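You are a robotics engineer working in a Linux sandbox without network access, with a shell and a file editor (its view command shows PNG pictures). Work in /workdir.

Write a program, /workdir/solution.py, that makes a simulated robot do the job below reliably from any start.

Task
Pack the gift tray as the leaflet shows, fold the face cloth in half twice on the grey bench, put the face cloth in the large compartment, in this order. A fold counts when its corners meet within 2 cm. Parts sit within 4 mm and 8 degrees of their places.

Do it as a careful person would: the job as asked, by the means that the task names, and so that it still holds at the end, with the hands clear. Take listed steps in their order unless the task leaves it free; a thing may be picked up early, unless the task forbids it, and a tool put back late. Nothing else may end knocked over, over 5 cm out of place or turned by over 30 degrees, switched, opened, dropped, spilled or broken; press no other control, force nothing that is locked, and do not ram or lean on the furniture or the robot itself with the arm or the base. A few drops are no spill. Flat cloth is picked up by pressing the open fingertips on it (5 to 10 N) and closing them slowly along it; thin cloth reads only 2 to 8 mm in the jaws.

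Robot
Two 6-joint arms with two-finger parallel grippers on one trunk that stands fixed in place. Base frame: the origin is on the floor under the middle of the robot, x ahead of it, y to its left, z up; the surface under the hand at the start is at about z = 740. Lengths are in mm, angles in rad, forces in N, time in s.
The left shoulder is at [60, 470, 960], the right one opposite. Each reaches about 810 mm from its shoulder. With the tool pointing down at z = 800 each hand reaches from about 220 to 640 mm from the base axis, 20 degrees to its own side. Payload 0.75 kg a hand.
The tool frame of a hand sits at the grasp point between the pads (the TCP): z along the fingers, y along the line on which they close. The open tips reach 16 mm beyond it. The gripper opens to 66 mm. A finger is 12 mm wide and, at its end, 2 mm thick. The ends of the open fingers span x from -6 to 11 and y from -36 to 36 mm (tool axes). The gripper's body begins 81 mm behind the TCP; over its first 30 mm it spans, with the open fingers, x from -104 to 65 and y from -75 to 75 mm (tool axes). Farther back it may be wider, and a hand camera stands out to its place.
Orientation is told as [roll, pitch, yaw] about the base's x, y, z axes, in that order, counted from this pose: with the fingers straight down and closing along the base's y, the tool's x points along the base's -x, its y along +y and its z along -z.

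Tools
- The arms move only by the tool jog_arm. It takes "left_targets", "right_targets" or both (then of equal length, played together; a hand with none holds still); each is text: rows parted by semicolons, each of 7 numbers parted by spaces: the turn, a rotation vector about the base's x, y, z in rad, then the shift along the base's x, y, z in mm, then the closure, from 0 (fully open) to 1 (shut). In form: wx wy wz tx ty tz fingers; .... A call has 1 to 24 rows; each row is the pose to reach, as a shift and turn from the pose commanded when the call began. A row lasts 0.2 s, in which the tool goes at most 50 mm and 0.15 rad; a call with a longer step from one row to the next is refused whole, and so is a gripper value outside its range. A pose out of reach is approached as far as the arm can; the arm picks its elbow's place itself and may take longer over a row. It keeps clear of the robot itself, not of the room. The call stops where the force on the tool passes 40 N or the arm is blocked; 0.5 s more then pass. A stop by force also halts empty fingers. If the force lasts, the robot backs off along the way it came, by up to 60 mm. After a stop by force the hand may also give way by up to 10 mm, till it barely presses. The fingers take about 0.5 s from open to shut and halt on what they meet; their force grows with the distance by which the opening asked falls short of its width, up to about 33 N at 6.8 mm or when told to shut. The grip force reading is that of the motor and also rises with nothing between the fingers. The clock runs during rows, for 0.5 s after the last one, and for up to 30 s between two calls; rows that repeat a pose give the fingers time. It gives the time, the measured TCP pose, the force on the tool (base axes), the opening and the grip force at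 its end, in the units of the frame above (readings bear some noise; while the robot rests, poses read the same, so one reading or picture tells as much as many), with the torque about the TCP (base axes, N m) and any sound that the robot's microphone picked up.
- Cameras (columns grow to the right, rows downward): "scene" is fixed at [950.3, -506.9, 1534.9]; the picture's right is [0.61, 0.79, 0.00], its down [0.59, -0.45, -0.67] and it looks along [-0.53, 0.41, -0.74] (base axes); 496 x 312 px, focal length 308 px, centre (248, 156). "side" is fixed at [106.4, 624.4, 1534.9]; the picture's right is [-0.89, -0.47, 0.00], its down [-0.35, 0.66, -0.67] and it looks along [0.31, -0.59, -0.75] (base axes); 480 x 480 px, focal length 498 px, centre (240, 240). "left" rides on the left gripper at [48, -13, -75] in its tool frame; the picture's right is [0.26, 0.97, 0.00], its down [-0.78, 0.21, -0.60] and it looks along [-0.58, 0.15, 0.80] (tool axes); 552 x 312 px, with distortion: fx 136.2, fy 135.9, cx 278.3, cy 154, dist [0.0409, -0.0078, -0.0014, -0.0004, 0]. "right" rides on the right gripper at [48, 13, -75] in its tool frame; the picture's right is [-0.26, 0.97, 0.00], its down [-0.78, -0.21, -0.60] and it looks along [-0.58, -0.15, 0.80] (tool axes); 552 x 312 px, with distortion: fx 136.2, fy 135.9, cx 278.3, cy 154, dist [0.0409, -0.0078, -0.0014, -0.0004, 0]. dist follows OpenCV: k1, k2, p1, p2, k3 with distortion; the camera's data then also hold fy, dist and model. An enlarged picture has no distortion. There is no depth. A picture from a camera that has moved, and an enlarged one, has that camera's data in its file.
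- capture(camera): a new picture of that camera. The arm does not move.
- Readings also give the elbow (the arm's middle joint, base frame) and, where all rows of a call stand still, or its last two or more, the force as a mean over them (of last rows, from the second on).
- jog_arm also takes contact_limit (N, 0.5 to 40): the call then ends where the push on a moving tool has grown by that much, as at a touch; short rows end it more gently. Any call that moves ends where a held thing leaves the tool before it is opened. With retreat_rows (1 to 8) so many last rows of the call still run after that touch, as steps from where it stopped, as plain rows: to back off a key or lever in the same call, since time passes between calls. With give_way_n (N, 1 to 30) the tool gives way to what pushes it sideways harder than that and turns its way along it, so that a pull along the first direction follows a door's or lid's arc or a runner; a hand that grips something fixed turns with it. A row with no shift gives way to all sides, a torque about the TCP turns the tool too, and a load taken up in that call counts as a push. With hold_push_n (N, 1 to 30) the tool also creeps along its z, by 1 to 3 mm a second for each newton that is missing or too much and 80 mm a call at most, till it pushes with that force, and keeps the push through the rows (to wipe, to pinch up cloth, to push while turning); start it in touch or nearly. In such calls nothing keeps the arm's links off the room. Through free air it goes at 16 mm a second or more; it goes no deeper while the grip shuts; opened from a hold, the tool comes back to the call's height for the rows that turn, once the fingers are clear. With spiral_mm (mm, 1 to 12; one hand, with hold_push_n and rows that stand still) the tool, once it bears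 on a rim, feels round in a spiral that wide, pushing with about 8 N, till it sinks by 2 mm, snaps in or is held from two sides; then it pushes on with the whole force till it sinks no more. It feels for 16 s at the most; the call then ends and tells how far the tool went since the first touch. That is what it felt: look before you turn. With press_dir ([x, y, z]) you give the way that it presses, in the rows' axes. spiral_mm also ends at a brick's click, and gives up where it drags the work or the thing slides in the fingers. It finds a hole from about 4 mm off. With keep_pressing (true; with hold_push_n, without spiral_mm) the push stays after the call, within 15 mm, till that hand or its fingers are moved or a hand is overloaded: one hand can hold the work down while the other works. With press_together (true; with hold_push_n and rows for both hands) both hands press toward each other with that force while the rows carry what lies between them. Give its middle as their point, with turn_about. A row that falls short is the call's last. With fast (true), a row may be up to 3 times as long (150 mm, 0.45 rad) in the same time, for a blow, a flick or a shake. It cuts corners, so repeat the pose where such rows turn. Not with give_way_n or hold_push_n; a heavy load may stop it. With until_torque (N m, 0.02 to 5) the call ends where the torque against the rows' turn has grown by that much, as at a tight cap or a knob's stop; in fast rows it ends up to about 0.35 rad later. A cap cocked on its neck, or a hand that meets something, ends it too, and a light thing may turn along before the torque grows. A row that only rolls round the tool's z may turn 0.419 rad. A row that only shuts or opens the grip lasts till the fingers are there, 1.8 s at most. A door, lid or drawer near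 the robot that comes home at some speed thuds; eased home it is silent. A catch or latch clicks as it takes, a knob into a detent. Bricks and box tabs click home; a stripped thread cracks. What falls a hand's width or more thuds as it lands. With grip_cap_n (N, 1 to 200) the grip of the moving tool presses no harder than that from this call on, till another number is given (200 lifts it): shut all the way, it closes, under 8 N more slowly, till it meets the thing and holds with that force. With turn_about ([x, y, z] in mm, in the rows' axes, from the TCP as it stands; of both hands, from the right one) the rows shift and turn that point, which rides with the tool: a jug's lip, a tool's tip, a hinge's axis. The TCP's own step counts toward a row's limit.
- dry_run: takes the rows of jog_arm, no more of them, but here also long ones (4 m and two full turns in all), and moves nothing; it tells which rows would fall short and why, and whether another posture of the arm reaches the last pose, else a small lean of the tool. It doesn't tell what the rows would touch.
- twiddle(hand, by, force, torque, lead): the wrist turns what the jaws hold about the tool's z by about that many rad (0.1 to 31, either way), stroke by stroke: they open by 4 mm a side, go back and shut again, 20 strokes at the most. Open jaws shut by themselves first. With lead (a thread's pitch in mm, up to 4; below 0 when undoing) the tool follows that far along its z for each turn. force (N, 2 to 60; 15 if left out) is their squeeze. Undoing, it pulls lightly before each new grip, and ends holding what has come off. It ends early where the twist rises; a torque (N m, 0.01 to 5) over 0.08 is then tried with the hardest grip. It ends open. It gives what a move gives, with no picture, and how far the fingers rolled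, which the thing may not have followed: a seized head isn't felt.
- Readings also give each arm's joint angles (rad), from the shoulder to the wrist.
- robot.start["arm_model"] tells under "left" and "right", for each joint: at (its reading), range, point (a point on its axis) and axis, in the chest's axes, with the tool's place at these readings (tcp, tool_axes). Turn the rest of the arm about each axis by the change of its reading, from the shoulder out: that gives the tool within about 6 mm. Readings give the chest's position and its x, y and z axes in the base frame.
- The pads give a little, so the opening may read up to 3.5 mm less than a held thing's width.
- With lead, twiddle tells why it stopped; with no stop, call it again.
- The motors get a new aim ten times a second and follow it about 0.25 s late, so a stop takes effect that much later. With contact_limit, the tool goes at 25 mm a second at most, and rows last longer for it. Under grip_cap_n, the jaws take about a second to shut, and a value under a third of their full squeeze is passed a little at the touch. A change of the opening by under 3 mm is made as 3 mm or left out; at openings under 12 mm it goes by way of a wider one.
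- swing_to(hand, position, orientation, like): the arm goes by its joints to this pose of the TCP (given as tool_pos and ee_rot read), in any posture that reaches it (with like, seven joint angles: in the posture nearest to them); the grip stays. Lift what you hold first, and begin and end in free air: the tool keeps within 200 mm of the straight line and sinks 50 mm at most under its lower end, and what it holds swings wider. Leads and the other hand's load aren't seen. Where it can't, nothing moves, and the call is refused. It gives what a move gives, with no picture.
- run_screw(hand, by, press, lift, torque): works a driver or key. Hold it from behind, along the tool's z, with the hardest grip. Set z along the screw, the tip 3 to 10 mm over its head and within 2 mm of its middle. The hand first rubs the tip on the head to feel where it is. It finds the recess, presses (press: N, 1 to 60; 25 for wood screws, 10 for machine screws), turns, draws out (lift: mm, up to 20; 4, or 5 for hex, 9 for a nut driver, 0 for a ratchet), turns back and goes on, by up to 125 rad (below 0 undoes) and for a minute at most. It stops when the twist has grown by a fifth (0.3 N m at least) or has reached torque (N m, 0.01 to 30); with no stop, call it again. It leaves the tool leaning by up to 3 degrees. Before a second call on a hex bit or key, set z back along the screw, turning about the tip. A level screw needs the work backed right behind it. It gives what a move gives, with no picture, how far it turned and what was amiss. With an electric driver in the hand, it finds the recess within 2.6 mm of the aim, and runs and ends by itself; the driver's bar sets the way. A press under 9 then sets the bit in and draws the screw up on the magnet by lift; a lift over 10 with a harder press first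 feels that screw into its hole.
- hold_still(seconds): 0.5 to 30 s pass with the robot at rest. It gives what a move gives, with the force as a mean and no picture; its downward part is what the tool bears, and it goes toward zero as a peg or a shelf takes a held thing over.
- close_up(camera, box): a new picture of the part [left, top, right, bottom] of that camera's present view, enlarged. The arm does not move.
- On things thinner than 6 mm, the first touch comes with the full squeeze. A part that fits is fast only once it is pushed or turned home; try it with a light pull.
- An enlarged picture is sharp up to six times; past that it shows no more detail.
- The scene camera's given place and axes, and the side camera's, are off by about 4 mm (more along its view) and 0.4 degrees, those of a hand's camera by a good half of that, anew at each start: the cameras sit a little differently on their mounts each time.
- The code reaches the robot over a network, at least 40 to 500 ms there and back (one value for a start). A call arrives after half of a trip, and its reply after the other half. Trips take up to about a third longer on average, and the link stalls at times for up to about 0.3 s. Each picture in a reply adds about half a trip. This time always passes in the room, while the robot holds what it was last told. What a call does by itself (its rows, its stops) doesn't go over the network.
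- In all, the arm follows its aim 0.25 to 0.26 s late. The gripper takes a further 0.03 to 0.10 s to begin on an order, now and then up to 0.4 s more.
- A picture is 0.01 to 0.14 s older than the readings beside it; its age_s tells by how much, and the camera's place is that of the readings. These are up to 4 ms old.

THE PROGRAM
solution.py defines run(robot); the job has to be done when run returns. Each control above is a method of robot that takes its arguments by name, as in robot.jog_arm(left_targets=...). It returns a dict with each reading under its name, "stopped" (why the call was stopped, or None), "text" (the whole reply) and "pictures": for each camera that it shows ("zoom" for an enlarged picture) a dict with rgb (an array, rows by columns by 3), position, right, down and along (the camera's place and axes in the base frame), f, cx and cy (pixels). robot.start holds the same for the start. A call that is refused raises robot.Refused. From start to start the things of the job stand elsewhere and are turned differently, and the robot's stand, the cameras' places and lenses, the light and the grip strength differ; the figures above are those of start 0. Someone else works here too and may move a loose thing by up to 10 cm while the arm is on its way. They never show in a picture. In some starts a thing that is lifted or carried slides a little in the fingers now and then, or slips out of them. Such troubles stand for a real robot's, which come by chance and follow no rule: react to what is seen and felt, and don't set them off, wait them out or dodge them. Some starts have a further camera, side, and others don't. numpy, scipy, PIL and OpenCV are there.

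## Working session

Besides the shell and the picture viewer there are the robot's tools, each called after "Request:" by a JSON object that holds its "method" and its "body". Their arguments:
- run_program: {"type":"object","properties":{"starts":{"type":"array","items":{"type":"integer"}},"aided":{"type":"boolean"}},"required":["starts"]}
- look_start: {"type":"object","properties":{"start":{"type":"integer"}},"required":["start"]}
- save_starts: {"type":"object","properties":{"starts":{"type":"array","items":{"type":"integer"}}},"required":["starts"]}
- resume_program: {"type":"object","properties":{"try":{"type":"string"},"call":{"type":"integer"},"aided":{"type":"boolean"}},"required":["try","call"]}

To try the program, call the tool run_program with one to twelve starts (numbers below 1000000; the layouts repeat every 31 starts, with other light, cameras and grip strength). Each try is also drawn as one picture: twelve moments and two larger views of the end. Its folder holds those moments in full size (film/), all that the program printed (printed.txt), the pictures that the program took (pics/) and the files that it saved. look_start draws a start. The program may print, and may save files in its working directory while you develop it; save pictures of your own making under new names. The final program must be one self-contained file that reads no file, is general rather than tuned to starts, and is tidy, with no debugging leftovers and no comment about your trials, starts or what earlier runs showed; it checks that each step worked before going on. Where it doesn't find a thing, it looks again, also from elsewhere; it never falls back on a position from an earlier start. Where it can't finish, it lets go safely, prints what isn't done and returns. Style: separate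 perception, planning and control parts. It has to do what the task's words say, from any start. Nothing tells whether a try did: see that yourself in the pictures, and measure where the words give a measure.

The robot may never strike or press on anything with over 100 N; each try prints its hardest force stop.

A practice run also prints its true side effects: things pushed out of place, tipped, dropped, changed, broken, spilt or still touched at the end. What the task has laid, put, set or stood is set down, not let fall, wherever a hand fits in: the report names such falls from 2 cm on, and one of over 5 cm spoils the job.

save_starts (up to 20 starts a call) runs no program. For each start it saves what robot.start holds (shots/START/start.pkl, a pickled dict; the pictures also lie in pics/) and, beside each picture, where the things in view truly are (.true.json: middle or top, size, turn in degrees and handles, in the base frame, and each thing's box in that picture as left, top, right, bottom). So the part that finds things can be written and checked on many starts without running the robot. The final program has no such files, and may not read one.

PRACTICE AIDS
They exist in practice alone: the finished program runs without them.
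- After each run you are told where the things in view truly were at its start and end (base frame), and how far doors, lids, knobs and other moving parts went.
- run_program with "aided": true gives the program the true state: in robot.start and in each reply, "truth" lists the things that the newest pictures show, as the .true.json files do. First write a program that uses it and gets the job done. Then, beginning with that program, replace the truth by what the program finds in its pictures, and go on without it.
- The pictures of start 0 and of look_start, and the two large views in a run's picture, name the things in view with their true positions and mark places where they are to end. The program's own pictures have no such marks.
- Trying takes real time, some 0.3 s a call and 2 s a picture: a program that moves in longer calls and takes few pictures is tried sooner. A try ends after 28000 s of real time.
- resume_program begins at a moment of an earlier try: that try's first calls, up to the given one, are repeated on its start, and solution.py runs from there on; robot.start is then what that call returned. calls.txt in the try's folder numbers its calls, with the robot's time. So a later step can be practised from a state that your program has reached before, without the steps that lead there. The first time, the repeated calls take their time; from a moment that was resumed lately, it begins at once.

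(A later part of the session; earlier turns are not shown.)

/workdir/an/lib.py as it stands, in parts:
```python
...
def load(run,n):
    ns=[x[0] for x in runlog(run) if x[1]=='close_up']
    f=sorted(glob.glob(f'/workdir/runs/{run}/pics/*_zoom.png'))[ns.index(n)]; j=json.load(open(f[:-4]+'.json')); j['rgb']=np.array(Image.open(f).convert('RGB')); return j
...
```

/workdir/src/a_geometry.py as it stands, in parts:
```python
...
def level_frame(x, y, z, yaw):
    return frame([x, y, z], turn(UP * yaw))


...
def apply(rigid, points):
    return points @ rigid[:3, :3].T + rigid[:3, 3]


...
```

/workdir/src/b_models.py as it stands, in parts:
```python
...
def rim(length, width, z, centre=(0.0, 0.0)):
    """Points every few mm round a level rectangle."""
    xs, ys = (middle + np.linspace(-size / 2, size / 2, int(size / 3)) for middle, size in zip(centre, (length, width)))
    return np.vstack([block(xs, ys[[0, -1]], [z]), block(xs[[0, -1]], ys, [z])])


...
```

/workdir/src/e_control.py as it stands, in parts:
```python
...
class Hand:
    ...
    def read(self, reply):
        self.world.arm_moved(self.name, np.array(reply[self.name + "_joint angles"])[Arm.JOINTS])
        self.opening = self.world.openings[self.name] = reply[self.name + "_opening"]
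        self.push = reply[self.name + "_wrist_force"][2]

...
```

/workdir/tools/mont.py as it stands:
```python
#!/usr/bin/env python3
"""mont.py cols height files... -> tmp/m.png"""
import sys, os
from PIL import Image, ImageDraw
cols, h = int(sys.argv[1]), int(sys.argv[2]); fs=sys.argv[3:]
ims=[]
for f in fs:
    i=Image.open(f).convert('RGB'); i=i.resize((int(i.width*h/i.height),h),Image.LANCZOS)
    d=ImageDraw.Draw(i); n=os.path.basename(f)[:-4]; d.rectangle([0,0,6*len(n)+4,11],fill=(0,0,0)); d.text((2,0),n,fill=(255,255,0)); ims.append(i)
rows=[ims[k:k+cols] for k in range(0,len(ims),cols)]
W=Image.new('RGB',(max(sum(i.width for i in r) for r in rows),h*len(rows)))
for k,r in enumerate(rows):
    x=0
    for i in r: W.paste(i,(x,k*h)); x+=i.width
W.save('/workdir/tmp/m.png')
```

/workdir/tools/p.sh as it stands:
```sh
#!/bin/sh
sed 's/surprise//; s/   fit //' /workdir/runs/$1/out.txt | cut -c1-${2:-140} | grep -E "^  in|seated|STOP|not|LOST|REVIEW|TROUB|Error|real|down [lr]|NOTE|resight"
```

```bash
cd /workdir && cat > an/near.py <<'E'
import json,numpy as np,cv2,pickle,sys
from PIL import Image
exec(open('src/a_geometry.py').read()); exec(open('src/b_models.py').read()); exec(open('src/c_perception.py').read())
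tiles=[]
for s in range(31):
    st=pickle.load(open('shots/%d/start.pkl'%s,'rb'))
    T=json.load(open('shots/%d/pics/000_scene.true.json'%s))['things']
    c=[t for t in T if t['name']=='face cloth']
    if not c: print(s,'no cloth'); continue
    c=c[0]; H=np.array(c['corners'])[:,:2]; H=np.vstack([H,np.array(c['own_corners'])[:,:2]]); hull=cv2.convexHull(H.astype(np.float32))
    out=[]
    for t in T:
        if t['name'] in('soap dish','slatted rack','guest soap','tea light','gift tray'):
            P=apply(level_frame(*t['centre'],np.radians(t['yaw'])),rim(*t['size'][:2],0))[:,:2]
            d=min(-cv2.pointPolygonTest(hull,tuple(map(float,p)),True) for p in P); out.append((round(d),t['name'][-5:]))
    print(s,c['centre'],c['top_z'],sorted(out)[:3])
E
python3 an/near.py
```

```text
0 [447.0, -53.0, 761.0] 797.0 [(39, ' dish'), (49, ' tray'), (148, ' soap')]
1 [504.0, -153.0, 761.0] 798.0 [(123, ' dish'), (197, 'light'), (216, ' soap')]
2 [439.0, -68.0, 761.0] 798.0 [(33, ' tray'), (132, ' soap'), (183, ' dish')]
3 [471.0, 20.0, 760.0] 797.0 [(21, ' tray'), (114, 'light'), (152, 'light')]
4 [416.0, -56.0, 762.0] 798.0 [(49, ' tray'), (57, 'light'), (107, ' soap')]
5 [427.0, -80.0, 761.0] 798.0 [(19, ' tray'), (43, ' dish'), (87, 'light')]
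6 [460.0, -46.0, 762.0] 802.0 [(38, ' dish'), (56, ' tray'), (187, ' rack')]
7 [445.0, 32.0, 761.0] 798.0 [(73, ' dish'), (83, ' tray'), (91, ' rack')]
8 [431.0, -125.0, 762.0] 800.0 [(25, ' dish'), (27, ' tray'), (32, 'light')]
9 [490.0, -44.0, 761.0] 797.0 [(-19, ' dish'), (50, ' soap'), (57, ' tray')]
10 [441.0, -60.0, 762.0] 798.0 [(29, ' dish'), (41, ' tray'), (236, 'light')]
11 [566.0, -45.0, 762.0] 799.0 [(57, ' tray'), (96, ' dish'), (110, 'light')]
12 [522.0, -113.0, 762.0] 799.0 [(41, ' dish'), (47, 'light'), (88, ' tray')]
13 [408.0, -130.0, 760.0] 798.0 [(20, 'light'), (21, ' tray'), (154, ' dish')]
14 [582.0, 5.0, 763.0] 801.0 [(48, ' dish'), (60, ' tray'), (152, 'light')]
15 [430.0, -28.0, 762.0] 798.0 [(61, ' dish'), (73, ' tray'), (117, ' soap')]
16 [519.0, -56.0, 761.0] 798.0 [(25, ' dish'), (44, ' tray'), (126, 'light')]
17 [512.0, -18.0, 760.0] 798.0 [(27, ' dish'), (31, ' rack'), (87, ' tray')]
18 [419.0, -99.0, 760.0] 797.0 [(90, ' dish'), (126, ' soap'), (238, 'light')]
19 [503.0, -129.0, 761.0] 798.0 [(23, ' tray'), (90, ' soap'), (109, ' dish')]
20 [401.0, -76.0, 761.0] 799.0 [(84, ' soap'), (132, 'light'), (214, 'light')]
21 [446.0, 37.0, 762.0] 799.0 [(94, ' tray'), (96, 'light'), (118, ' soap')]
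22 [431.0, -80.0, 761.0] 798.0 [(71, ' tray'), (87, 'light'), (158, ' soap')]
23 [507.0, -135.0, 760.0] 798.0 [(54, 'light'), (62, ' dish'), (65, ' tray')]
24 [469.0, -65.0, 763.0] 800.0 [(41, ' rack'), (45, ' tray'), (81, ' soap')]
25 [406.0, 72.0, 762.0] 799.0 [(20, 'light'), (76, ' tray'), (123, 'light')]
26 [546.0, -63.0, 760.0] 797.0 [(39, ' tray'), (80, ' dish'), (180, ' soap')]
27 [559.0, -83.0, 762.0] 799.0 [(68, ' tray'), (96, ' dish'), (157, ' soap')]
28 [459.0, -34.0, 762.0] 799.0 [(68, ' tray'), (112, ' soap'), (183, ' rack')]
29 [491.0, -111.0, 761.0] 798.0 [(39, ' tray'), (60, ' soap'), (217, 'light')]
30 [537.0, -23.0, 762.0] 799.0 [(11, 'light'), (80, ' tray'), (115, ' rack')]
```

```bash
cd /workdir && for r in runs/04[9]_* runs/05*; do echo $r; grep -A6 "  down [lr]" $r/out.txt | grep -E "down|shut" | sed 's/\[.*\]//' | tr '\n' ' ' | sed 's/  down/\n/g'; echo; done | head -90; sed -n 1,40p runs/051_start9/out.txt | cut -c1-150
```

```text
runs/049_start2

 left soap dish    shut  57.1 
 right soap dish    shut  57.1 
 left slatted rack    shut  47.3 
 right slatted rack    shut  47.3 
runs/049_start6

 left soap dish    shut  57.2 
 right soap dish    shut  57.2 
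 left slatted rack    shut  47.1 
 right slatted rack    shut  47.0 
 left guest soap    shut  43.0 
 right guest soap    shut  43.1 
 right guest soap    shut  43.0 
 right guest soap    shut  43.0 
 left tea light    shut  36.5 
 right tea light    shut  36.5 
 left tea light    shut  36.4 
 right tea light    shut  36.5 
runs/050_start2

runs/050_start6

runs/051_start10

 right soap dish    shut  58.1 
 left slatted rack    shut  47.5 
 right slatted rack    shut  47.2 
 left guest soap    shut  43.2 
 right guest soap    shut  43.2 
 left tea light    shut  36.3 
 right tea light    shut  36.6 
 left tea light    shut  36.6 
 right tea light    shut  36.6 
runs/051_start2

 left soap dish    shut  57.1 
 right soap dish    shut  57.1 
 left slatted rack    shut  47.3 
 right slatted rack    shut  47.3 
 left guest soap    shut  42.8 
 right guest soap    shut  42.8 
 left tea light    shut  36.4 
 right tea light    shut  36.4 
 left tea light    shut  36.4 
 right tea light    shut  36.4 
runs/051_start8

 right soap dish    shut  57.2 
 left slatted rack    shut  47.1 
 right slatted rack    shut  47.1 
 left guest soap    shut  43.0 
 right guest soap    shut  43.0 
 right tea light    shut  36.3 
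 left tea light    shut  36.3 
 right tea light    shut  36.4 
runs/051_start9

 right soap dish    shut  57.1 
 right soap dish    shut  57.1 
 right soap dish    shut  57.1 
 right soap dish    shut  57.1 
   fit n1 left ['ngers'] q=[0.93] surprise 1
   fit n2 right ['ngers'] q=[0.94] surprise 2
   fit n9 right [' tray'] q=[0.99] surprise 1 err [-2.4 -0.8 -0. ]
   fit n11 right [' tray'] q=[0.99] surprise 0 err [-2.2 -1.8 -0. ]
   fit n26 right [' dish'] q=[0.8] surprise 0 err [ 0.  -2.3 -0. ]
  line [ -2.43  15.59 -77.4   -0.02   0.03  -0.08]
   fit n28 right [' dish'] q=[0.71] surprise 1 err [-0.4 -2.4  0. ]
  line [-3.3   1.44 -2.07  0.01 -0.01 -0.01]
   fit n30 right [' dish'] q=[0.81] surprise 0 err [-0.3 -2.1  0. ]
  line [ 0.1   1.69 -0.15  0.    0.    0.  ]
  down right soap dish [-0.04  1.11 -2.08  0.    0.    0.  ]
  shut [ 0.27  1.22 -0.94 -0.    0.    0.  ] 57.1
   fit n35 right [' dish'] q=[0.88] surprise 1 err [-0.3 -2.6  2.2]
   fit n37 right [' dish'] q=[0.96] surprise 0 err [-1.  -2.3  3.2]
   fit n37 right [' dish', ' tray'] q=[0.96 0.8 ] surprise 1 err [-0.9 -2.4  2.9] err [-2.2 -1.9  0. ]
  line [ -3.45  -6.37 -33.41  -0.    -0.01  -0.01]
   fit n39 right [' dish'] q=[0.89] surprise 1 err [-1.  -3.2  2.3]
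   fit n39 right [' dish', ' tray'] q=[0.89 0.61] surprise 0 err [-1.  -3.2  2.4] err [-2.5 -2.1  0. ]
  line [-0.7   0.34 -1.9  -0.   -0.01 -0.02]
STOP 40 stopped in row 2 (right hand): the force on the tool changed by as much as was asked; the commanded pose now lies on the row's line, as far al
  in [-0.58  0.49 -5.72  0.   -0.01 -0.02] 6.5
   fit n42 right [' dish'] q=[0.87] surprise 1 err [-1.4 -3.9  1.7]
   fit n42 right [' dish', ' tray'] q=[0.88 0.57] surprise 4 err [-2.4 -4.3  1.4] err [-3.5 -2.5  0. ]
  line [  5.7    1.62 -15.88   0.01  -0.01   0.  ]
   fit n44 right [' dish'] q=[0.87] surprise 0 err [-2.3 -4.   1.7]
   fit n44 right [' dish', ' tray'] q=[0.87 0.63] surprise 0 err [-2.7 -4.   1.8] err [-3.6 -2.9 -0. ]
  line [-0.13 -0.78 -3.27 -0.   -0.   -0.01]
   fit n46 right [' dish'] q=[0.93] surprise 0 err [-2.4 -3.2  2.5]
   fit n46 right [' dish', ' tray'] q=[0.92 0.29] surprise 1 err [-2.4 -3.2  2.6] err [-6.7 -2.3 -0. ]
  tray not seen
   fit n48 right [' tray'] q=[0.26] surprise 3 err [-5.9 -1.2  0. ]
   fit n48 right [' tray'] q=[0.12] surprise 0 err [ 88.7 -56.    0. ]
  resight False
  line [  0.2    1.42 -40.78  -0.     0.01   0.01]
   fit n50 right [' dish'] q=[0.92] surprise 0 err [-2.9 -2.9  2.4]
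   fit n50 right [' dish', ' tray'] q=[0.91 0.61] surprise 7 err [-5.4 -2.9  2.2] err [-6.2 -2.4 -0. ]
  line [ 3.06 -3.31 -2.73  0.    0.   -0.01]
   fit n52 right [' dish'] q=[0.9] surprise 0 err [-5.3 -3.4  1.7]
   fit n52 right [' dish', ' tray'] q=[0.9  0.56] surprise 1 err [-5.7 -3.5  1.7] err [-6.3 -2.4 -0. ]
  line [ 1.26  1.17 -1.24 -0.01  0.01 -0.  ]
```

```bash
cd /workdir && grep -n "light" runs/051_start10/out.txt | cut -c1-170 | tail -50; tools/p.sh 051_start10; cat an/seat.py; python3 an/seat.py runs/051_start10
```

```text
91:   fit n128 left ['light'] q=[1.] surprise 0 err [2.4 0.7 0. ]
93:   fit n130 left ['light'] q=[0.89] surprise 2 err [3.2 1.6 0. ]
95:   fit n132 left ['light'] q=[0.9] surprise 0 err [3.3 1.5 0. ]
97:  down left tea light [-0.23 -0.19  0.51  0.   -0.   -0.  ]
99:   fit n137 left ['light'] q=[0.75] surprise 0 err [4.4 1.8 1.1]
100:   fit n139 left ['light'] q=[0.97] surprise 0 err [3.5 2.5 0.9]
102:   fit n144 left ['light'] q=[1.] surprise 0 err [ 3.4  2.8 -0. ]
103:   fit n147 right ['light'] q=[0.83] surprise 2 err [ 2.4  1.7 -0. ]
105:   fit n149 right ['light'] q=[0.93] surprise 0 err [ 2.5  1.7 -0. ]
107:  down right tea light [ 0.75  2.73 -0.76  0.01 -0.    0.01]
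109:   fit n154 right ['light'] q=[0.82] surprise 1 err [3.2 3.1 1.5]
110:   fit n156 right ['light'] q=[0.92] surprise 0 err [3.1 1.7 2.7]
111:   fit n156 right ['light', ' tray'] q=[0.91 0.83] surprise 1 err [2.8 2.2 1.9] err [0.6 0.4 0.1]
113:   fit n158 right ['light'] q=[0.93] surprise 1 err [3.6 1.4 1.5]
114:   fit n158 right ['light', ' tray'] q=[0.93 0.81] surprise 0 err [3.6 1.4 1.3] err [0.6 0.3 0.1]
116:   fit n160 right ['light'] q=[1.] surprise 1 err [2.1 1.7 2.2]
117:   fit n160 right ['light', ' tray'] q=[0.97 0.78] surprise 0 err [2.  1.7 2.1] err [0.7 0.3 0.1]
121:   fit n163 right ['light'] q=[0.52] surprise 7 err [2.8 4.  0.5]
122:   fit n163 right ['light', ' tray'] q=[0.52 0.81] surprise 1 err [2.7 4.  0.2] err [-0.1  0.6  0.1]
124:   fit n165 right ['light'] q=[0.88] surprise 5 err [ 3.3  4.9 -1.4]
125:   fit n165 right ['light', ' tray'] q=[0.92 0.77] surprise 0 err [ 3.2  4.9 -1.5] err [-0.2  0.6  0.2]
127:   fit n167 right ['light'] q=[0.85] surprise 2 err [ 3.4  4.7 -1.9]
128:   fit n167 right ['light', ' tray'] q=[0.85 0.7 ] surprise 0 err [ 3.4  4.6 -1.8] err [-0.2  0.6  0.2]
131:   fit n171 right ['light', ' tray'] q=[0.7  0.82] surprise 7 err [ 2.5  4.1 -6.4] err [-0.4  0.4  0.2]
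133:   fit n176 left ['light'] q=[1.] surprise 1 err [ 6.2  0.6 -0. ]
135:   fit n179 left ['light'] q=[0.98] surprise 6 err [ 3.6 -0.   0. ]
137:   fit n181 left ['light'] q=[0.99] surprise 0 err [3.5 0.  0. ]
139:  down left tea light [-0.22  1.42 -2.45  0.01  0.   -0.  ]
141:   fit n186 left ['light'] q=[0.94] surprise 1 err [4.9 1.  1.5]
142:   fit n188 left ['light'] q=[0.91] surprise 0 err [ 4.2  3.3 -0. ]
144:   fit n193 left ['light'] q=[0.97] surprise 0 err [ 3.1  2.  -0. ]
145:   fit n196 right ['light'] q=[0.96] surprise 1 err [2.  1.2 0. ]
147:   fit n198 right ['light'] q=[0.97] surprise 0 err [ 2.3  1.3 -0. ]
149:   fit n200 right ['light'] q=[0.97] surprise 0 err [ 2.3  1.3 -0. ]
151:  down right tea light [ 0.14  0.64 -1.12  0.    0.    0.  ]
153:   fit n205 right ['light'] q=[0.83] surprise 1 err [2.1 2.4 0.6]
154:   fit n207 right ['light'] q=[0.97] surprise 0 err [2.4 1.7 1.6]
155:   fit n207 right ['light', ' tray'] q=[0.97 0.97] surprise 2 err [0.8 0.6 1.4] err [ 0.6 -0.3  0.2]
157:   fit n209 right ['light'] q=[0.9] surprise 0 err [1.6 0.6 1. ]
158:   fit n209 right ['light', ' tray'] q=[0.9  0.97] surprise 0 err [1.2 0.5 0.9] err [ 0.5 -0.4  0.2]
160:   fit n211 right ['light'] q=[1.] surprise 1 err [1.4 1.2 1.5]
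161:   fit n211 right ['light', ' tray'] q=[1.   0.98] surprise 1 err [1.2 0.8 1.8] err [ 0.5 -0.4  0.2]
164:   fit n215 right ['light', ' tray'] q=[0.98 0.99] surprise 0 err [ 0.2 -0.5  0.9] err [ 0.7 -0.1  0.2]
169:   fit n219 right ['light', ' tray'] q=[0.65 0.98] surprise 4 err [ 1.   3.1 -0.8] err [0.6 0.8 0.2]
171:   fit n220 right ['light', ' tray'] q=[1.   0.88] surprise 1 err [0.3 0.9 1.4] err [0.7 0.7 0.1]
  down right soap dish [0.45 1.99 2.42 0.   0.01 0.01]
  in [-1.38  0.56 -1.54  0.    0.   -0.  ] 7.3
seated [-0.06 -1.22] raw [-0.02 -1.26  0.23] 1.0 0.4
  down left slatted rack [ 0.97  1.25  0.67  0.01  0.   -0.  ]
  down right slatted rack [-1.14  2.13  0.16 -0.   -0.    0.  ]
  in [-0.22  1.22  1.2   0.01 -0.   -0.01] 2.9
seated [-0.14 -1.77] raw [-0.3  -2.18  1.13] -0.9 1.3
  down left guest soap [-0.03 -0.54 -1.41  0.   -0.01  0.  ]
  down right guest soap [ 1.    0.14 -1.76  0.01  0.   -0.01]
  in [ 0.56  0.71 -0.13  0.    0.   -0.  ] 3.8
seated [-1.17 -2.42] raw [-1.11 -2.33  0.  ] -0.3 0.2
  down left tea light [-0.23 -0.19  0.51  0.   -0.   -0.  ]
  down right tea light [ 0.75  2.73 -0.76  0.01 -0.    0.01]
STOP 161 stopped in row 2 (right hand): the force on the tool changed by as much as was asked; the commanded pose now lies on the row's line
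  in [ 0.21  0.16 -2.62  0.01 -0.   -0.02] -2.3
  in [-0.99 -0.46 -1.37  0.01 -0.    0.03] 11.1
seated [1.03 2.26] raw [ 1.14  1.17 -2.49] 0.0 -0.8
  down left tea light [-0.22  1.42 -2.45  0.01  0.   -0.  ]
  down right tea light [ 0.14  0.64 -1.12  0.    0.    0.  ]
  in [-0.88 -1.26 -1.15  0.01  0.    0.02] 2.8
seated [-0.32 -0.66] raw [-0.36 -0.85  0.65] 0.0 0.7
seated [-0.98 -3.7 ] raw [-0.74 -3.37  0.12] -0.2 0.8
seated [ 0.05 -1.31] raw [-0.39 -0.8   3.05] 0.0 3.8
seated [-0.03 -0.45] raw [-0.36 -0.01  1.26] 0.0 2.0
real 308 sim 297
import sys,pickle,numpy as np
np.set_printoptions(precision=1,suppress=True,linewidth=200)
def last_truth(run):
    L=pickle.load(open(f'/workdir/runs/{run}/log.pkl','rb')); 
    for n,name,k,r in L[::-1]:
        t=r.get('truth') or []
        names=[x['name'] for x in t]
        if 'gift tray' in names and names.count('tea light')==2 and 'guest soap' in names and 'soap dish' in names: return n,t
for run in sys.argv[1:]:
    x=last_truth(run)
    if not x: print(run,'none'); continue
    n,t=x
    if run==sys.argv[1]: print([x for x in t if x['name'] in('gift tray','guest soap')])
    tr=[x for x in t if x['name']=='gift tray'][0]; print(run,n,tr['centre'],tr.get('turn_deg'))
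    for x in t:
        if x['name'] in('soap dish','slatted rack','guest soap','tea light'): print('   ',x['name'],np.array(x['centre'])-[*tr['centre'][:2],740],x.get('turn_deg'))Traceback (most recent call last):
  File "/workdir/an/seat.py", line 10, in <module>
    x=last_truth(run)
  File "/workdir/an/seat.py", line 4, in last_truth
    L=pickle.load(open(f'/workdir/runs/{run}/log.pkl','rb'));
                  ~~~~^^^^^^^^^^^^^^^^^^^^^^^^^^^^^^^^^^^^^
FileNotFoundError: [Errno 2] No such file or directory: '/workdir/runs/runs/051_start10/log.pkl'
```

```bash
cd /workdir && python3 an/seat.py 051_start10; sed -n 109,132p runs/051_start10/out.txt | cut -c1-150;  python3 tools/mont.py 3 380 runs/051_start9/f037_010.jpg runs/051_start9/f039_012.jpg runs/051_start10/f160_*.jpg runs/051_start10/f163_*.jpg runs/051_start10/f167_*.jpg runs/051_start10/f171_*.jpg runs/051_start10/f219_*.jpg
```

```text
[{'name': 'guest soap', 'centre': [331.0, -358.0, 782.0], 'size': [66.0, 44.0, 22.0], 'yaw': 89.0, 'tilt': 0, 'foot_top_z': [771.0, 793.0]}, {'name': 'gift tray', 'centre': [427.0, -354.0, 754.0], 'size': [220.0, 290.0, 28.0], 'yaw': -90.0, 'tilt': 0, 'foot_top_z': [740.0, 768.0]}]
051_start10 222 [427.0, -354.0, 754.0] None
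    soap dish [-94.  -1.  13.] None
    slatted rack [-94.  -2.  19.] None
    guest soap [-96.  -4.  42.] None
    tea light [-93.  79.  16.] None
    tea light [-94. -82.  20.] None
   fit n154 right ['light'] q=[0.82] surprise 1 err [3.2 3.1 1.5]
   fit n156 right ['light'] q=[0.92] surprise 0 err [3.1 1.7 2.7]
   fit n156 right ['light', ' tray'] q=[0.91 0.83] surprise 1 err [2.8 2.2 1.9] err [0.6 0.4 0.1]
  line [ -6.08  -1.91 -31.21  -0.02   0.    -0.02]
   fit n158 right ['light'] q=[0.93] surprise 1 err [3.6 1.4 1.5]
   fit n158 right ['light', ' tray'] q=[0.93 0.81] surprise 0 err [3.6 1.4 1.3] err [0.6 0.3 0.1]
  line [ 1.13 -1.04  0.3   0.01 -0.   -0.01]
   fit n160 right ['light'] q=[1.] surprise 1 err [2.1 1.7 2.2]
   fit n160 right ['light', ' tray'] q=[0.97 0.78] surprise 0 err [2.  1.7 2.1] err [0.7 0.3 0.1]
  line [ 0.75  0.58 -1.49  0.   -0.   -0.01]
STOP 161 stopped in row 2 (right hand): the force on the tool changed by as much as was asked; the commanded pose now lies on the row's line, as far a
  in [ 0.21  0.16 -2.62  0.01 -0.   -0.02] -2.3
   fit n163 right ['light'] q=[0.52] surprise 7 err [2.8 4.  0.5]
   fit n163 right ['light', ' tray'] q=[0.52 0.81] surprise 1 err [2.7 4.  0.2] err [-0.1  0.6  0.1]
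  line [  0.06  -4.01 -14.74  -0.     0.01   0.03]
   fit n165 right ['light'] q=[0.88] surprise 5 err [ 3.3  4.9 -1.4]
   fit n165 right ['light', ' tray'] q=[0.92 0.77] surprise 0 err [ 3.2  4.9 -1.5] err [-0.2  0.6  0.2]
  line [-0.67  1.06  0.92 -0.   -0.01  0.05]
   fit n167 right ['light'] q=[0.85] surprise 2 err [ 3.4  4.7 -1.9]
   fit n167 right ['light', ' tray'] q=[0.85 0.7 ] surprise 0 err [ 3.4  4.6 -1.8] err [-0.2  0.6  0.2]
  line [-0.77 -0.61  1.26  0.    0.    0.03]
  in [-0.99 -0.46 -1.37  0.01 -0.    0.03] 11.1
   fit n171 right ['light', ' tray'] q=[0.7  0.82] surprise 7 err [ 2.5  4.1 -6.4] err [-0.4  0.4  0.2]
seated [1.03 2.26] raw [ 1.14  1.17 -2.49] 0.0 -0.8
```

View /workdir/tmp/m.png

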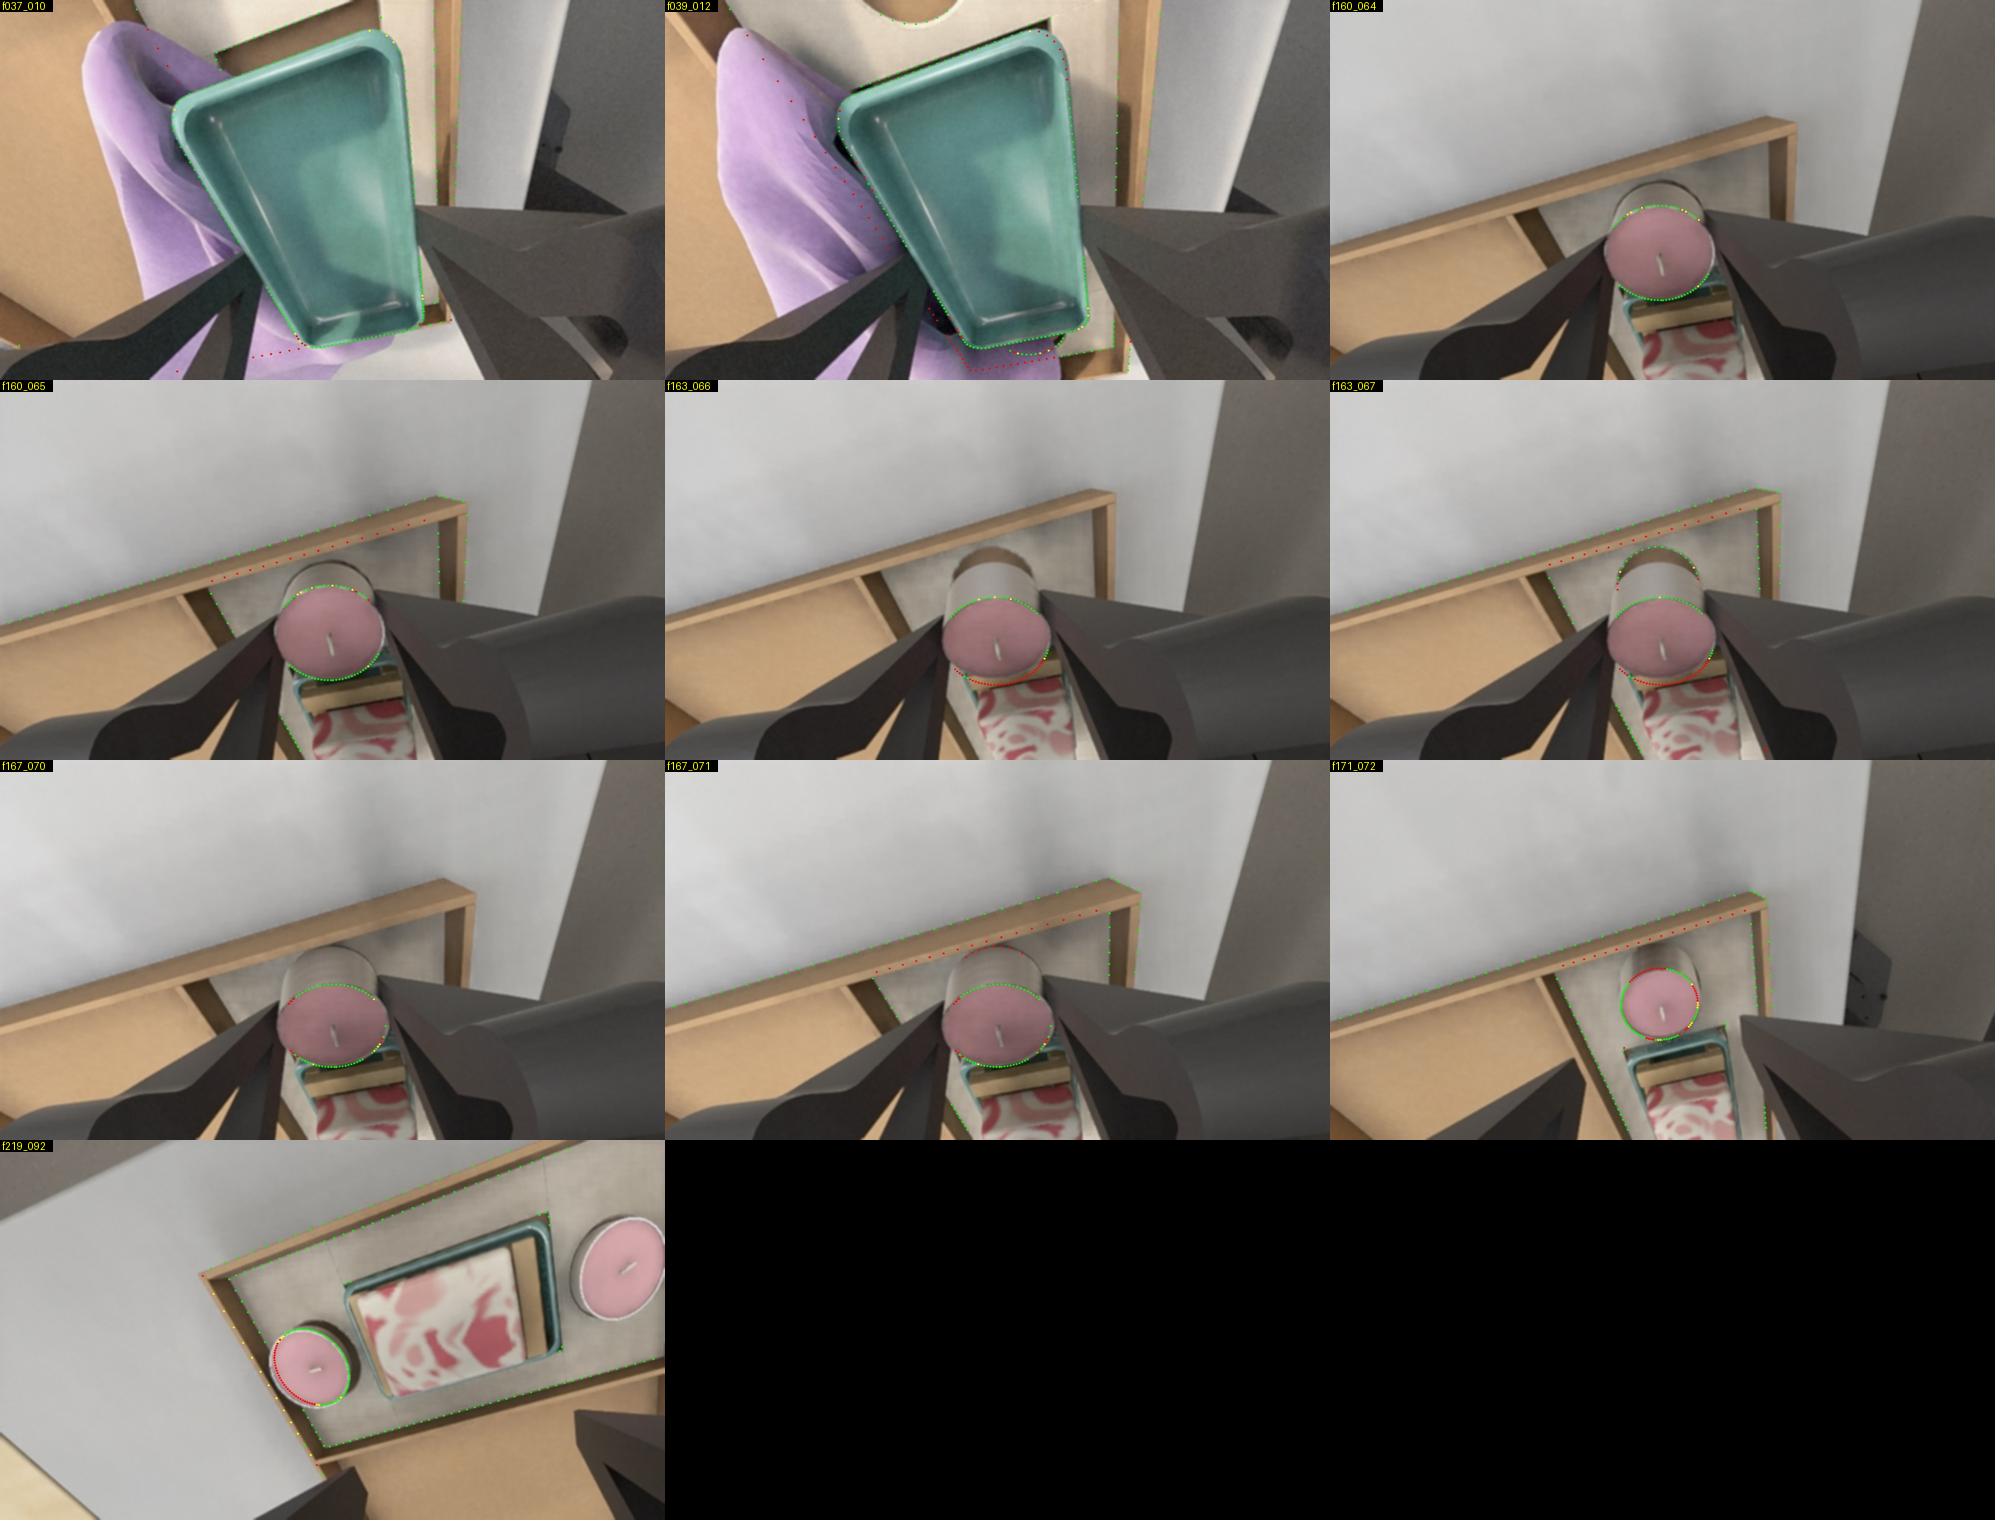

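```bash
cd /workdir && cat > an/q.py <<'E'
import re,sys,glob,numpy as np,collections
H=collections.defaultdict(list); I=collections.defaultdict(list); INS=collections.defaultdict(list)
for r in sys.argv[1:]:
    L=open('runs/%s/out.txt'%r).read().split('\n'); held=False; last=None
    for k,l in enumerate(L):
        if l.startswith('  shut'): held=True
        if l.startswith('  in ') : INS[last].append(l[5:60].replace('  ',' ').split(']')[0][:20]+('S' if L[k-1].startswith('STOP') else ''))
        if l.startswith('relay') or l.startswith('seated'): held=False
        m=re.match(r"   fit n(\d+) (\w+) \['(.....)'(, ' tray')?\] q=\[([\d. ]+)",l)
        if m:
            q=float(m[5].split()[0]); last=m[3]
            if L[k+1].startswith('seated'): I[m[3]].append(q)
            elif held and not m[4]: H[m[3]].append(q)
for n,d in(('held',H),('inspect',I)):
    for k,v in d.items(): print(n,k,len(v),np.sort(v)[:14],np.median(v))
for k,v in INS.items(): print(k,v)
E
python3 an/q.py 049_start2 049_start6 051_start2 051_start8 051_start10; for r in 051_start2 051_start8 049_start6; do python3 an/seat.py $r | tail -6; grep seated runs/$r/out.txt; done
```

```text
held  dish 30 [0.84 0.85 0.86 0.88 0.9  0.92 0.93 0.94 0.94 0.95 0.96 0.96 0.96 0.96] 0.965
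held  rack 61 [0.1  0.12 0.13 0.14 0.15 0.21 0.22 0.23 0.24 0.25 0.26 0.26 0.29 0.3 ] 0.88
held  soap 35 [0.94 0.97 0.97 0.97 0.97 1.   1.   1.   1.   1.   1.   1.   1.   1.  ] 1.0
held light 54 [0.52 0.7  0.73 0.75 0.77 0.8  0.81 0.82 0.82 0.83 0.83 0.83 0.83 0.83] 0.905
inspect  dish 5 [0.94 0.96 0.97 0.99 0.99] 0.97
inspect  rack 4 [0.86 0.93 0.98 0.98] 0.9550000000000001
inspect  soap 10 [0.95 1.   1.   1.   1.   1.   1.   1.   1.   1.  ] 1.0
inspect light 17 [0.65 0.7  0.8  0.82 0.9  0.95 0.96 0.97 0.98 0.98 0.98 0.99 0.99 1.  ] 0.98
 dish ['[-1.78 -0.41 -1.28 -', '[ 0.2  0.72 -0.93 -0', '[-0.05 1.12 -0.98 -0', '[ 0.65 1.56 -0.6  0.', '[ 0.31 1.61 -0.63 0.', '[ 0.08 1.71 -1.04 -0', '[ 0.42 0.64 -0.47 0.', '[ 0.48 -0.45 0.07 0.', '[-1.38 0.56 -1.54 0.']
 rack ['[-6.42 -1.9 -9.43 -0', '[-3.01 -2.89 -7.91 0', '[-3.01 -1.38 -7.89 -', '[-0.48 -0.04 0.72 0.', '[-0.44 0.26 0.23 -0.', '[-0.53 -0.55 -1.23 0', '[-0.22 1.22 1.2  0.0']
 soap ['[ 0.02 1.38 0.64 0.0', '[-0.25 -0.73 0.85 0.', '[ 0.52 -0.75 -1.1 -0', '[-0.63 0.76 -1.33 -0', '[ 0.55 -0.16 -0.17 0', '[-0.24 0.43 0.16 0. ', '[ 0.56 0.71 -0.13 0.']
light ['[-1.12 -0.79 0.89 0.', '[ 0.15 -0.29 0.98 -0', '[-0.41 1.91 -0.94 -0', '[ 0.06 -1.64 -0.35 0', '[-0.08 2.93 0.03 0. ', '[ 0.23 -1.67 0.59 0.', '[-1.14 1.16 -0.12 -0', '[ 0.09 -0.67 -1.08 0', '[-0.52 0.78 0.88 0. ', '[-0.42 0.18 0.5  0. ', '[ 0.21 0.16 -2.62 0.S', '[-0.99 -0.46 -1.37 0', '[-0.88 -1.26 -1.15 0']
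051_start2 256 [427.0, -352.0, 754.0] None
    soap dish [-94.   0.  13.] None
    slatted rack [-94.  -1.  19.] None
    guest soap [-95.   0.  42.] None
    tea light [-95.  80.  16.] None
    tea light [-93. -82.  16.] None
seated [-0.86  0.11] raw [-1.12 -0.51  2.62] 0.1 3.3
seated [-0.64  0.8 ] raw [-0.8   0.01  1.74] 0.1 2.3
seated [-1.73  1.51] raw [-1.65  1.24  0.43] -0.2 0.7
seated [ 0.42 -0.64] raw [ 0.24 -0.18 -0.89] 0.0 -0.6
seated [-0.92  1.17] raw [-0.83  1.48 -0.55] 0.0 -0.4
seated [-1.58 -0.01] raw [-1.15  0.18  0.35] -0.0 1.0
seated [ 0.51 -2.56] raw [ 0.28 -1.18  5.12] 0.0 6.1
seated [-1.13  0.44] raw [-1.42  0.25  3.34] 0.0 4.1
seated [-0.01 -1.78] raw [-0.16 -1.52  0.16] 0.0 0.4
051_start8 201 [427.0, -402.0, 754.0] None
    soap dish [-94.   0.  13.] None
    slatted rack [-92.   0.  19.] None
    guest soap [-93.  -1.  42.] None
    tea light [-93.  79.  16.] None
    tea light [-92. -80.  16.] None
seated [-0.11  0.15] raw [-0.49 -0.42  2.56] -0.1 3.3
seated [0.82 0.89] raw [0.54 0.3  1.49] -0.1 1.9
seated [1.14 0.13] raw [1.02 0.13 0.71] -0.3 1.1
seated [ 0.87 -1.99] raw [ 1.11 -1.09  4.01] 0.0 4.6
seated [ 0.33 -0.76] raw [ 0.26 -0.42 -0.11] 0.0 0.1
seated [ 1.16 -1.08] raw [ 1.1  -0.71  1.22] -0.2 1.7
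seated [ 1.19 -1.38] raw [ 0.87 -0.27  4.19] 0.0 4.9
seated [ 0.15 -0.43] raw [-0.08  0.17  1.08] 0.0 1.8
049_start6 326 [473.0, -348.0, 754.0] None
    soap dish [-92.   0.  13.] None
    slatted rack [-92.   1.  19.] None
    guest soap [-93.   1.  42.] None
    tea light [-95. -80.  16.] None
    tea light [-94.  81.  16.] None
seated [ 0.2  -1.2   0.44] [0.23 0.56 0.44] 1.0230123868845562
seated [ 2.19 -0.86  1.38] [-0.06 -1.06 -0.49] 2.2193032007462645
seated [ 2.22 -0.38 -1.27] [-0.27  0.43 -0.28] -0.9253451301684501
seated [ 2.61  0.67 -1.32] [-0.18  0.5   0.11] -0.9744248315478816
seated [0.15 0.5  1.59] [ 0.36 -0.07  0.41] 1.7708286760522218
seated [ 0.56  0.82 -0.4 ] [ 0.33  0.06 -0.52] -0.2884493516511885
seated [ 1.98 -0.29 -0.08] [0.06 0.21 0.06] -0.01111120940105198
seated [-0.48  0.15  0.72] [-0.02  0.35  0.32] 0.9236615144568476
seated [-1.06  1.45  2.13] [-0.16  3.26  0.29] 3.204554242794223
seated [2.41 0.49 0.79] [ 0.61 -1.63  0.3 ] 1.367084927451009
```

```bash
cd /workdir && for r in 051_start10 051_start2 051_start8; do echo $r; grep -E "soap|seated" runs/$r/out.txt | grep -v dish | cut -c1-150 | tail -n +3; done
```

```text
051_start10
   fit n83 left [' soap'] q=[0.82] surprise 3 err [ 8.1 -0.4 -0. ]
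   fit n85 left [' soap'] q=[0.47] surprise 2 err [ 6.2  0.5 -0. ]
   fit n85 left [' soap'] q=[1.] surprise 2 err [ 7.   0.6 -0. ]
   fit n87 left [' soap'] q=[0.48] surprise 1 err [ 7.1  0.4 -0. ]
   fit n87 left [' soap'] q=[1.] surprise 0 err [ 7.2  0.5 -0. ]
  down left guest soap [-0.03 -0.54 -1.41  0.   -0.01  0.  ]
   fit n92 left [' soap'] q=[1.] surprise 0 err [ 6.3 -0.1  0.2]
   fit n95 left [' soap'] q=[1.] surprise 0 err [3.  0.5 0.7]
   fit n100 left [' soap'] q=[0.82] surprise 1 err [ 3.1 -0.9 -0. ]
   fit n100 left [' soap'] q=[1.] surprise 1 err [ 2.4 -0.8 -0. ]
   fit n103 right [' soap'] q=[0.9] surprise 4 err [ 2.5  0.4 -0.1]
   fit n105 right [' soap'] q=[1.] surprise 0 err [ 2.6  0.5 -0.1]
   fit n107 right [' soap'] q=[1.] surprise 0 err [ 2.5  0.5 -0.1]
  down right guest soap [ 1.    0.14 -1.76  0.01  0.   -0.01]
   fit n112 right [' soap'] q=[1.] surprise 1 err [3.  1.8 0.2]
   fit n114 right [' soap'] q=[1.] surprise 0 err [1.7 2.7 1.2]
   fit n114 right [' soap', ' tray'] q=[1.   0.99] surprise 2 err [0.8 2.9 0.2] err [0.5 0.9 0.1]
   fit n116 right [' soap'] q=[1.] surprise 0 err [2.1 2.5 1.1]
   fit n116 right [' soap', ' tray'] q=[1. 1.] surprise 0 err [2.  2.5 1.2] err [0.5 1.  0.1]
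   fit n118 right [' soap'] q=[1.] surprise 0 err [1.1 3.  0.6]
   fit n118 right [' soap', ' tray'] q=[1. 1.] surprise 0 err [1.2 2.9 0.6] err [0.5 1.  0.1]
   fit n120 right [' soap'] q=[1.] surprise 0 err [1.8 2.4 1.2]
   fit n120 right [' soap', ' tray'] q=[1. 1.] surprise 0 err [1.7 2.3 1.3] err [0.5 1.  0.1]
   fit n123 right [' soap', ' tray'] q=[1.   0.99] surprise 1 err [ 1.2  1.6 -0.9] err [0.5 1.1 0.1]
seated [-1.17 -2.42] raw [-1.11 -2.33  0.  ] -0.3 0.2
seated [1.03 2.26] raw [ 1.14  1.17 -2.49] 0.0 -0.8
seated [-0.32 -0.66] raw [-0.36 -0.85  0.65] 0.0 0.7
   fit n218 right [' soap', ' tray'] q=[1.   0.89] surprise 1 err [ 2.4  1.  -0.7] err [0.5 0.4 0.2]
seated [-0.98 -3.7 ] raw [-0.74 -3.37  0.12] -0.2 0.8
seated [ 0.05 -1.31] raw [-0.39 -0.8   3.05] 0.0 3.8
seated [-0.03 -0.45] raw [-0.36 -0.01  1.26] 0.0 2.0
051_start2
   fit n108 left [' soap'] q=[0.95] surprise 2 err [ 5.4  3.4 -0. ]
   fit n110 left [' soap'] q=[1.] surprise 1 err [ 4.5  3.5 -0. ]
   fit n112 left [' soap'] q=[1.] surprise 0 err [ 4.7  3.5 -0. ]
  down left guest soap [ 2.68 -0.43 -0.87  0.01  0.   -0.  ]
   fit n118 left [' soap'] q=[1.] surprise 2 err [3.1 3.7 0.3]
   fit n121 left [' soap'] q=[0.97] surprise 0 err [3.4 0.9 2.8]
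   fit n126 left [' soap'] q=[1.] surprise 1 err [1.9 1.3 0. ]
   fit n129 right [' soap'] q=[1.] surprise 2 err [ 1.8  1.5 -0. ]
   fit n131 right [' soap'] q=[0.94] surprise 0 err [ 1.7  1.3 -0. ]
   fit n133 right [' soap'] q=[0.94] surprise 0 err [ 1.6  1.3 -0. ]
  down right guest soap [ 1.17  0.73 -1.98  0.    0.    0.  ]
   fit n138 right [' soap'] q=[0.94] surprise 0 err [ 1.2  0.3 -0.4]
   fit n140 right [' soap'] q=[0.97] surprise 0 err [1.  0.1 1.8]
   fit n140 right [' soap', ' tray'] q=[0.97 0.94] surprise 3 err [-0.3 -0.9  0.5] err [-1.1 -1.7  0.1]
   fit n142 right [' soap'] q=[1.] surprise 0 err [-0.  -1.4  0.7]
   fit n142 right [' soap', ' tray'] q=[1.   0.98] surprise 0 err [-0.2 -1.5  0.8] err [-1.1 -1.7  0.1]
   fit n144 right [' soap'] q=[0.97] surprise 0 err [-0.2 -2.3  0.2]
   fit n144 right [' soap', ' tray'] q=[0.97 0.98] surprise 0 err [-0.3 -2.4  0.2] err [-1.2 -1.7  0.1]
   fit n147 right [' soap', ' tray'] q=[1.   0.99] surprise 1 err [-1.1 -0.8 -0.6] err [-1.2 -1.8  0.1]
seated [-1.73  1.51] raw [-1.65  1.24  0.43] -0.2 0.7
seated [ 0.42 -0.64] raw [ 0.24 -0.18 -0.89] 0.0 -0.6
seated [-0.92  1.17] raw [-0.83  1.48 -0.55] 0.0 -0.4
   fit n249 right [' soap', ' tray'] q=[1.  0.9] surprise 0 err [-1.6 -2.8 -0.5] err [-2.  -3.1  0.2]
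seated [-1.58 -0.01] raw [-1.15  0.18  0.35] -0.0 1.0
seated [ 0.51 -2.56] raw [ 0.28 -1.18  5.12] 0.0 6.1
seated [-1.13  0.44] raw [-1.42  0.25  3.34] 0.0 4.1
seated [-0.01 -1.78] raw [-0.16 -1.52  0.16] 0.0 0.4
051_start8
   fit n91 left [' soap'] q=[0.76] surprise 2 err [-1.9 -5.  -0. ]
   fit n93 left [' soap'] q=[0.66] surprise 5 err [-3.8 -2.5 -0. ]
   fit n93 left [' soap'] q=[1.] surprise 1 err [-3.2 -3.9 -0. ]
   fit n95 left [' soap'] q=[0.46] surprise 5 err [-3.2 -4.8 -0. ]
   fit n95 left [' soap'] q=[1.] surprise 1 err [-3.1 -4.1 -0. ]
   fit n97 left [' soap'] q=[0.28] surprise 4 err [-3.1 -4.2 -0. ]
   fit n97 left [' soap'] q=[1.] surprise 1 err [-3.2 -4.  -0. ]
  down left guest soap [-0.36  2.05 -1.98 -0.   -0.    0.  ]
   fit n102 left [' soap'] q=[0.97] surprise 2 err [-2.4 -2.9  0.7]
   fit n104 left [' soap'] q=[1.] surprise 0 err [-0.3 -4.4  1.2]
   fit n109 left [' soap'] q=[0.59] surprise 2 err [ 0.3 -7.4 -0. ]
   fit n109 left [' soap'] q=[1.] surprise 1 err [ 0.3 -5.6 -0. ]
   fit n112 right [' soap'] q=[0.96] surprise 9 err [ 1.1 -3.5 -0.1]
   fit n114 right [' soap'] q=[1.] surprise 3 err [ 1.1 -3.  -0.1]
   fit n116 right [' soap'] q=[1.] surprise 0 err [ 1.1 -3.  -0. ]
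  down right guest soap [ 0.46 -0.51 -0.02 -0.   -0.    0.  ]
   fit n121 right [' soap'] q=[1.] surprise 1 err [ 0.4 -1.8  0.4]
   fit n123 right [' soap'] q=[1.] surprise 8 err [-2.   0.4  0.4]
   fit n123 right [' soap', ' tray'] q=[1. 1.] surprise 2 err [-0.2  1.2  0.9] err [ 0.3  0.7 -0.1]
   fit n125 right [' soap'] q=[1.] surprise 0 err [0.1 0.6 1.3]
   fit n125 right [' soap', ' tray'] q=[1.   0.98] surprise 1 err [0.3 0.5 1.3] err [ 0.3  0.6 -0.1]
   fit n127 right [' soap'] q=[1.] surprise 0 err [0.7 0.1 0.9]
   fit n127 right [' soap', ' tray'] q=[1.   0.94] surprise 1 err [0.8 0.1 0.7] err [ 0.3  0.6 -0.1]
   fit n129 right [' soap'] q=[1.] surprise 0 err [0.8 0.1 0.8]
   fit n129 right [' soap', ' tray'] q=[1.   0.99] surprise 0 err [0.8 0.2 0.8] err [ 0.3  0.6 -0.1]
   fit n132 right [' soap', ' tray'] q=[1. 1.] surprise 1 err [ 1.4  0.2 -0.3] err [ 0.5  0.7 -0.1]
seated [1.14 0.13] raw [1.02 0.13 0.71] -0.3 1.1
seated [ 0.87 -1.99] raw [ 1.11 -1.09  4.01] 0.0 4.6
seated [ 0.33 -0.76] raw [ 0.26 -0.42 -0.11] 0.0 0.1
   fit n197 right [' soap', ' tray'] q=[1.   0.91] surprise 1 err [3.2 0.9 0.2] err [ 2.3  0.8 -0.2]
seated [ 1.16 -1.08] raw [ 1.1  -0.71  1.22] -0.2 1.7
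seated [ 1.19 -1.38] raw [ 0.87 -0.27  4.19] 0.0 4.9
seated [ 0.15 -0.43] raw [-0.08  0.17  1.08] 0.0 1.8
```

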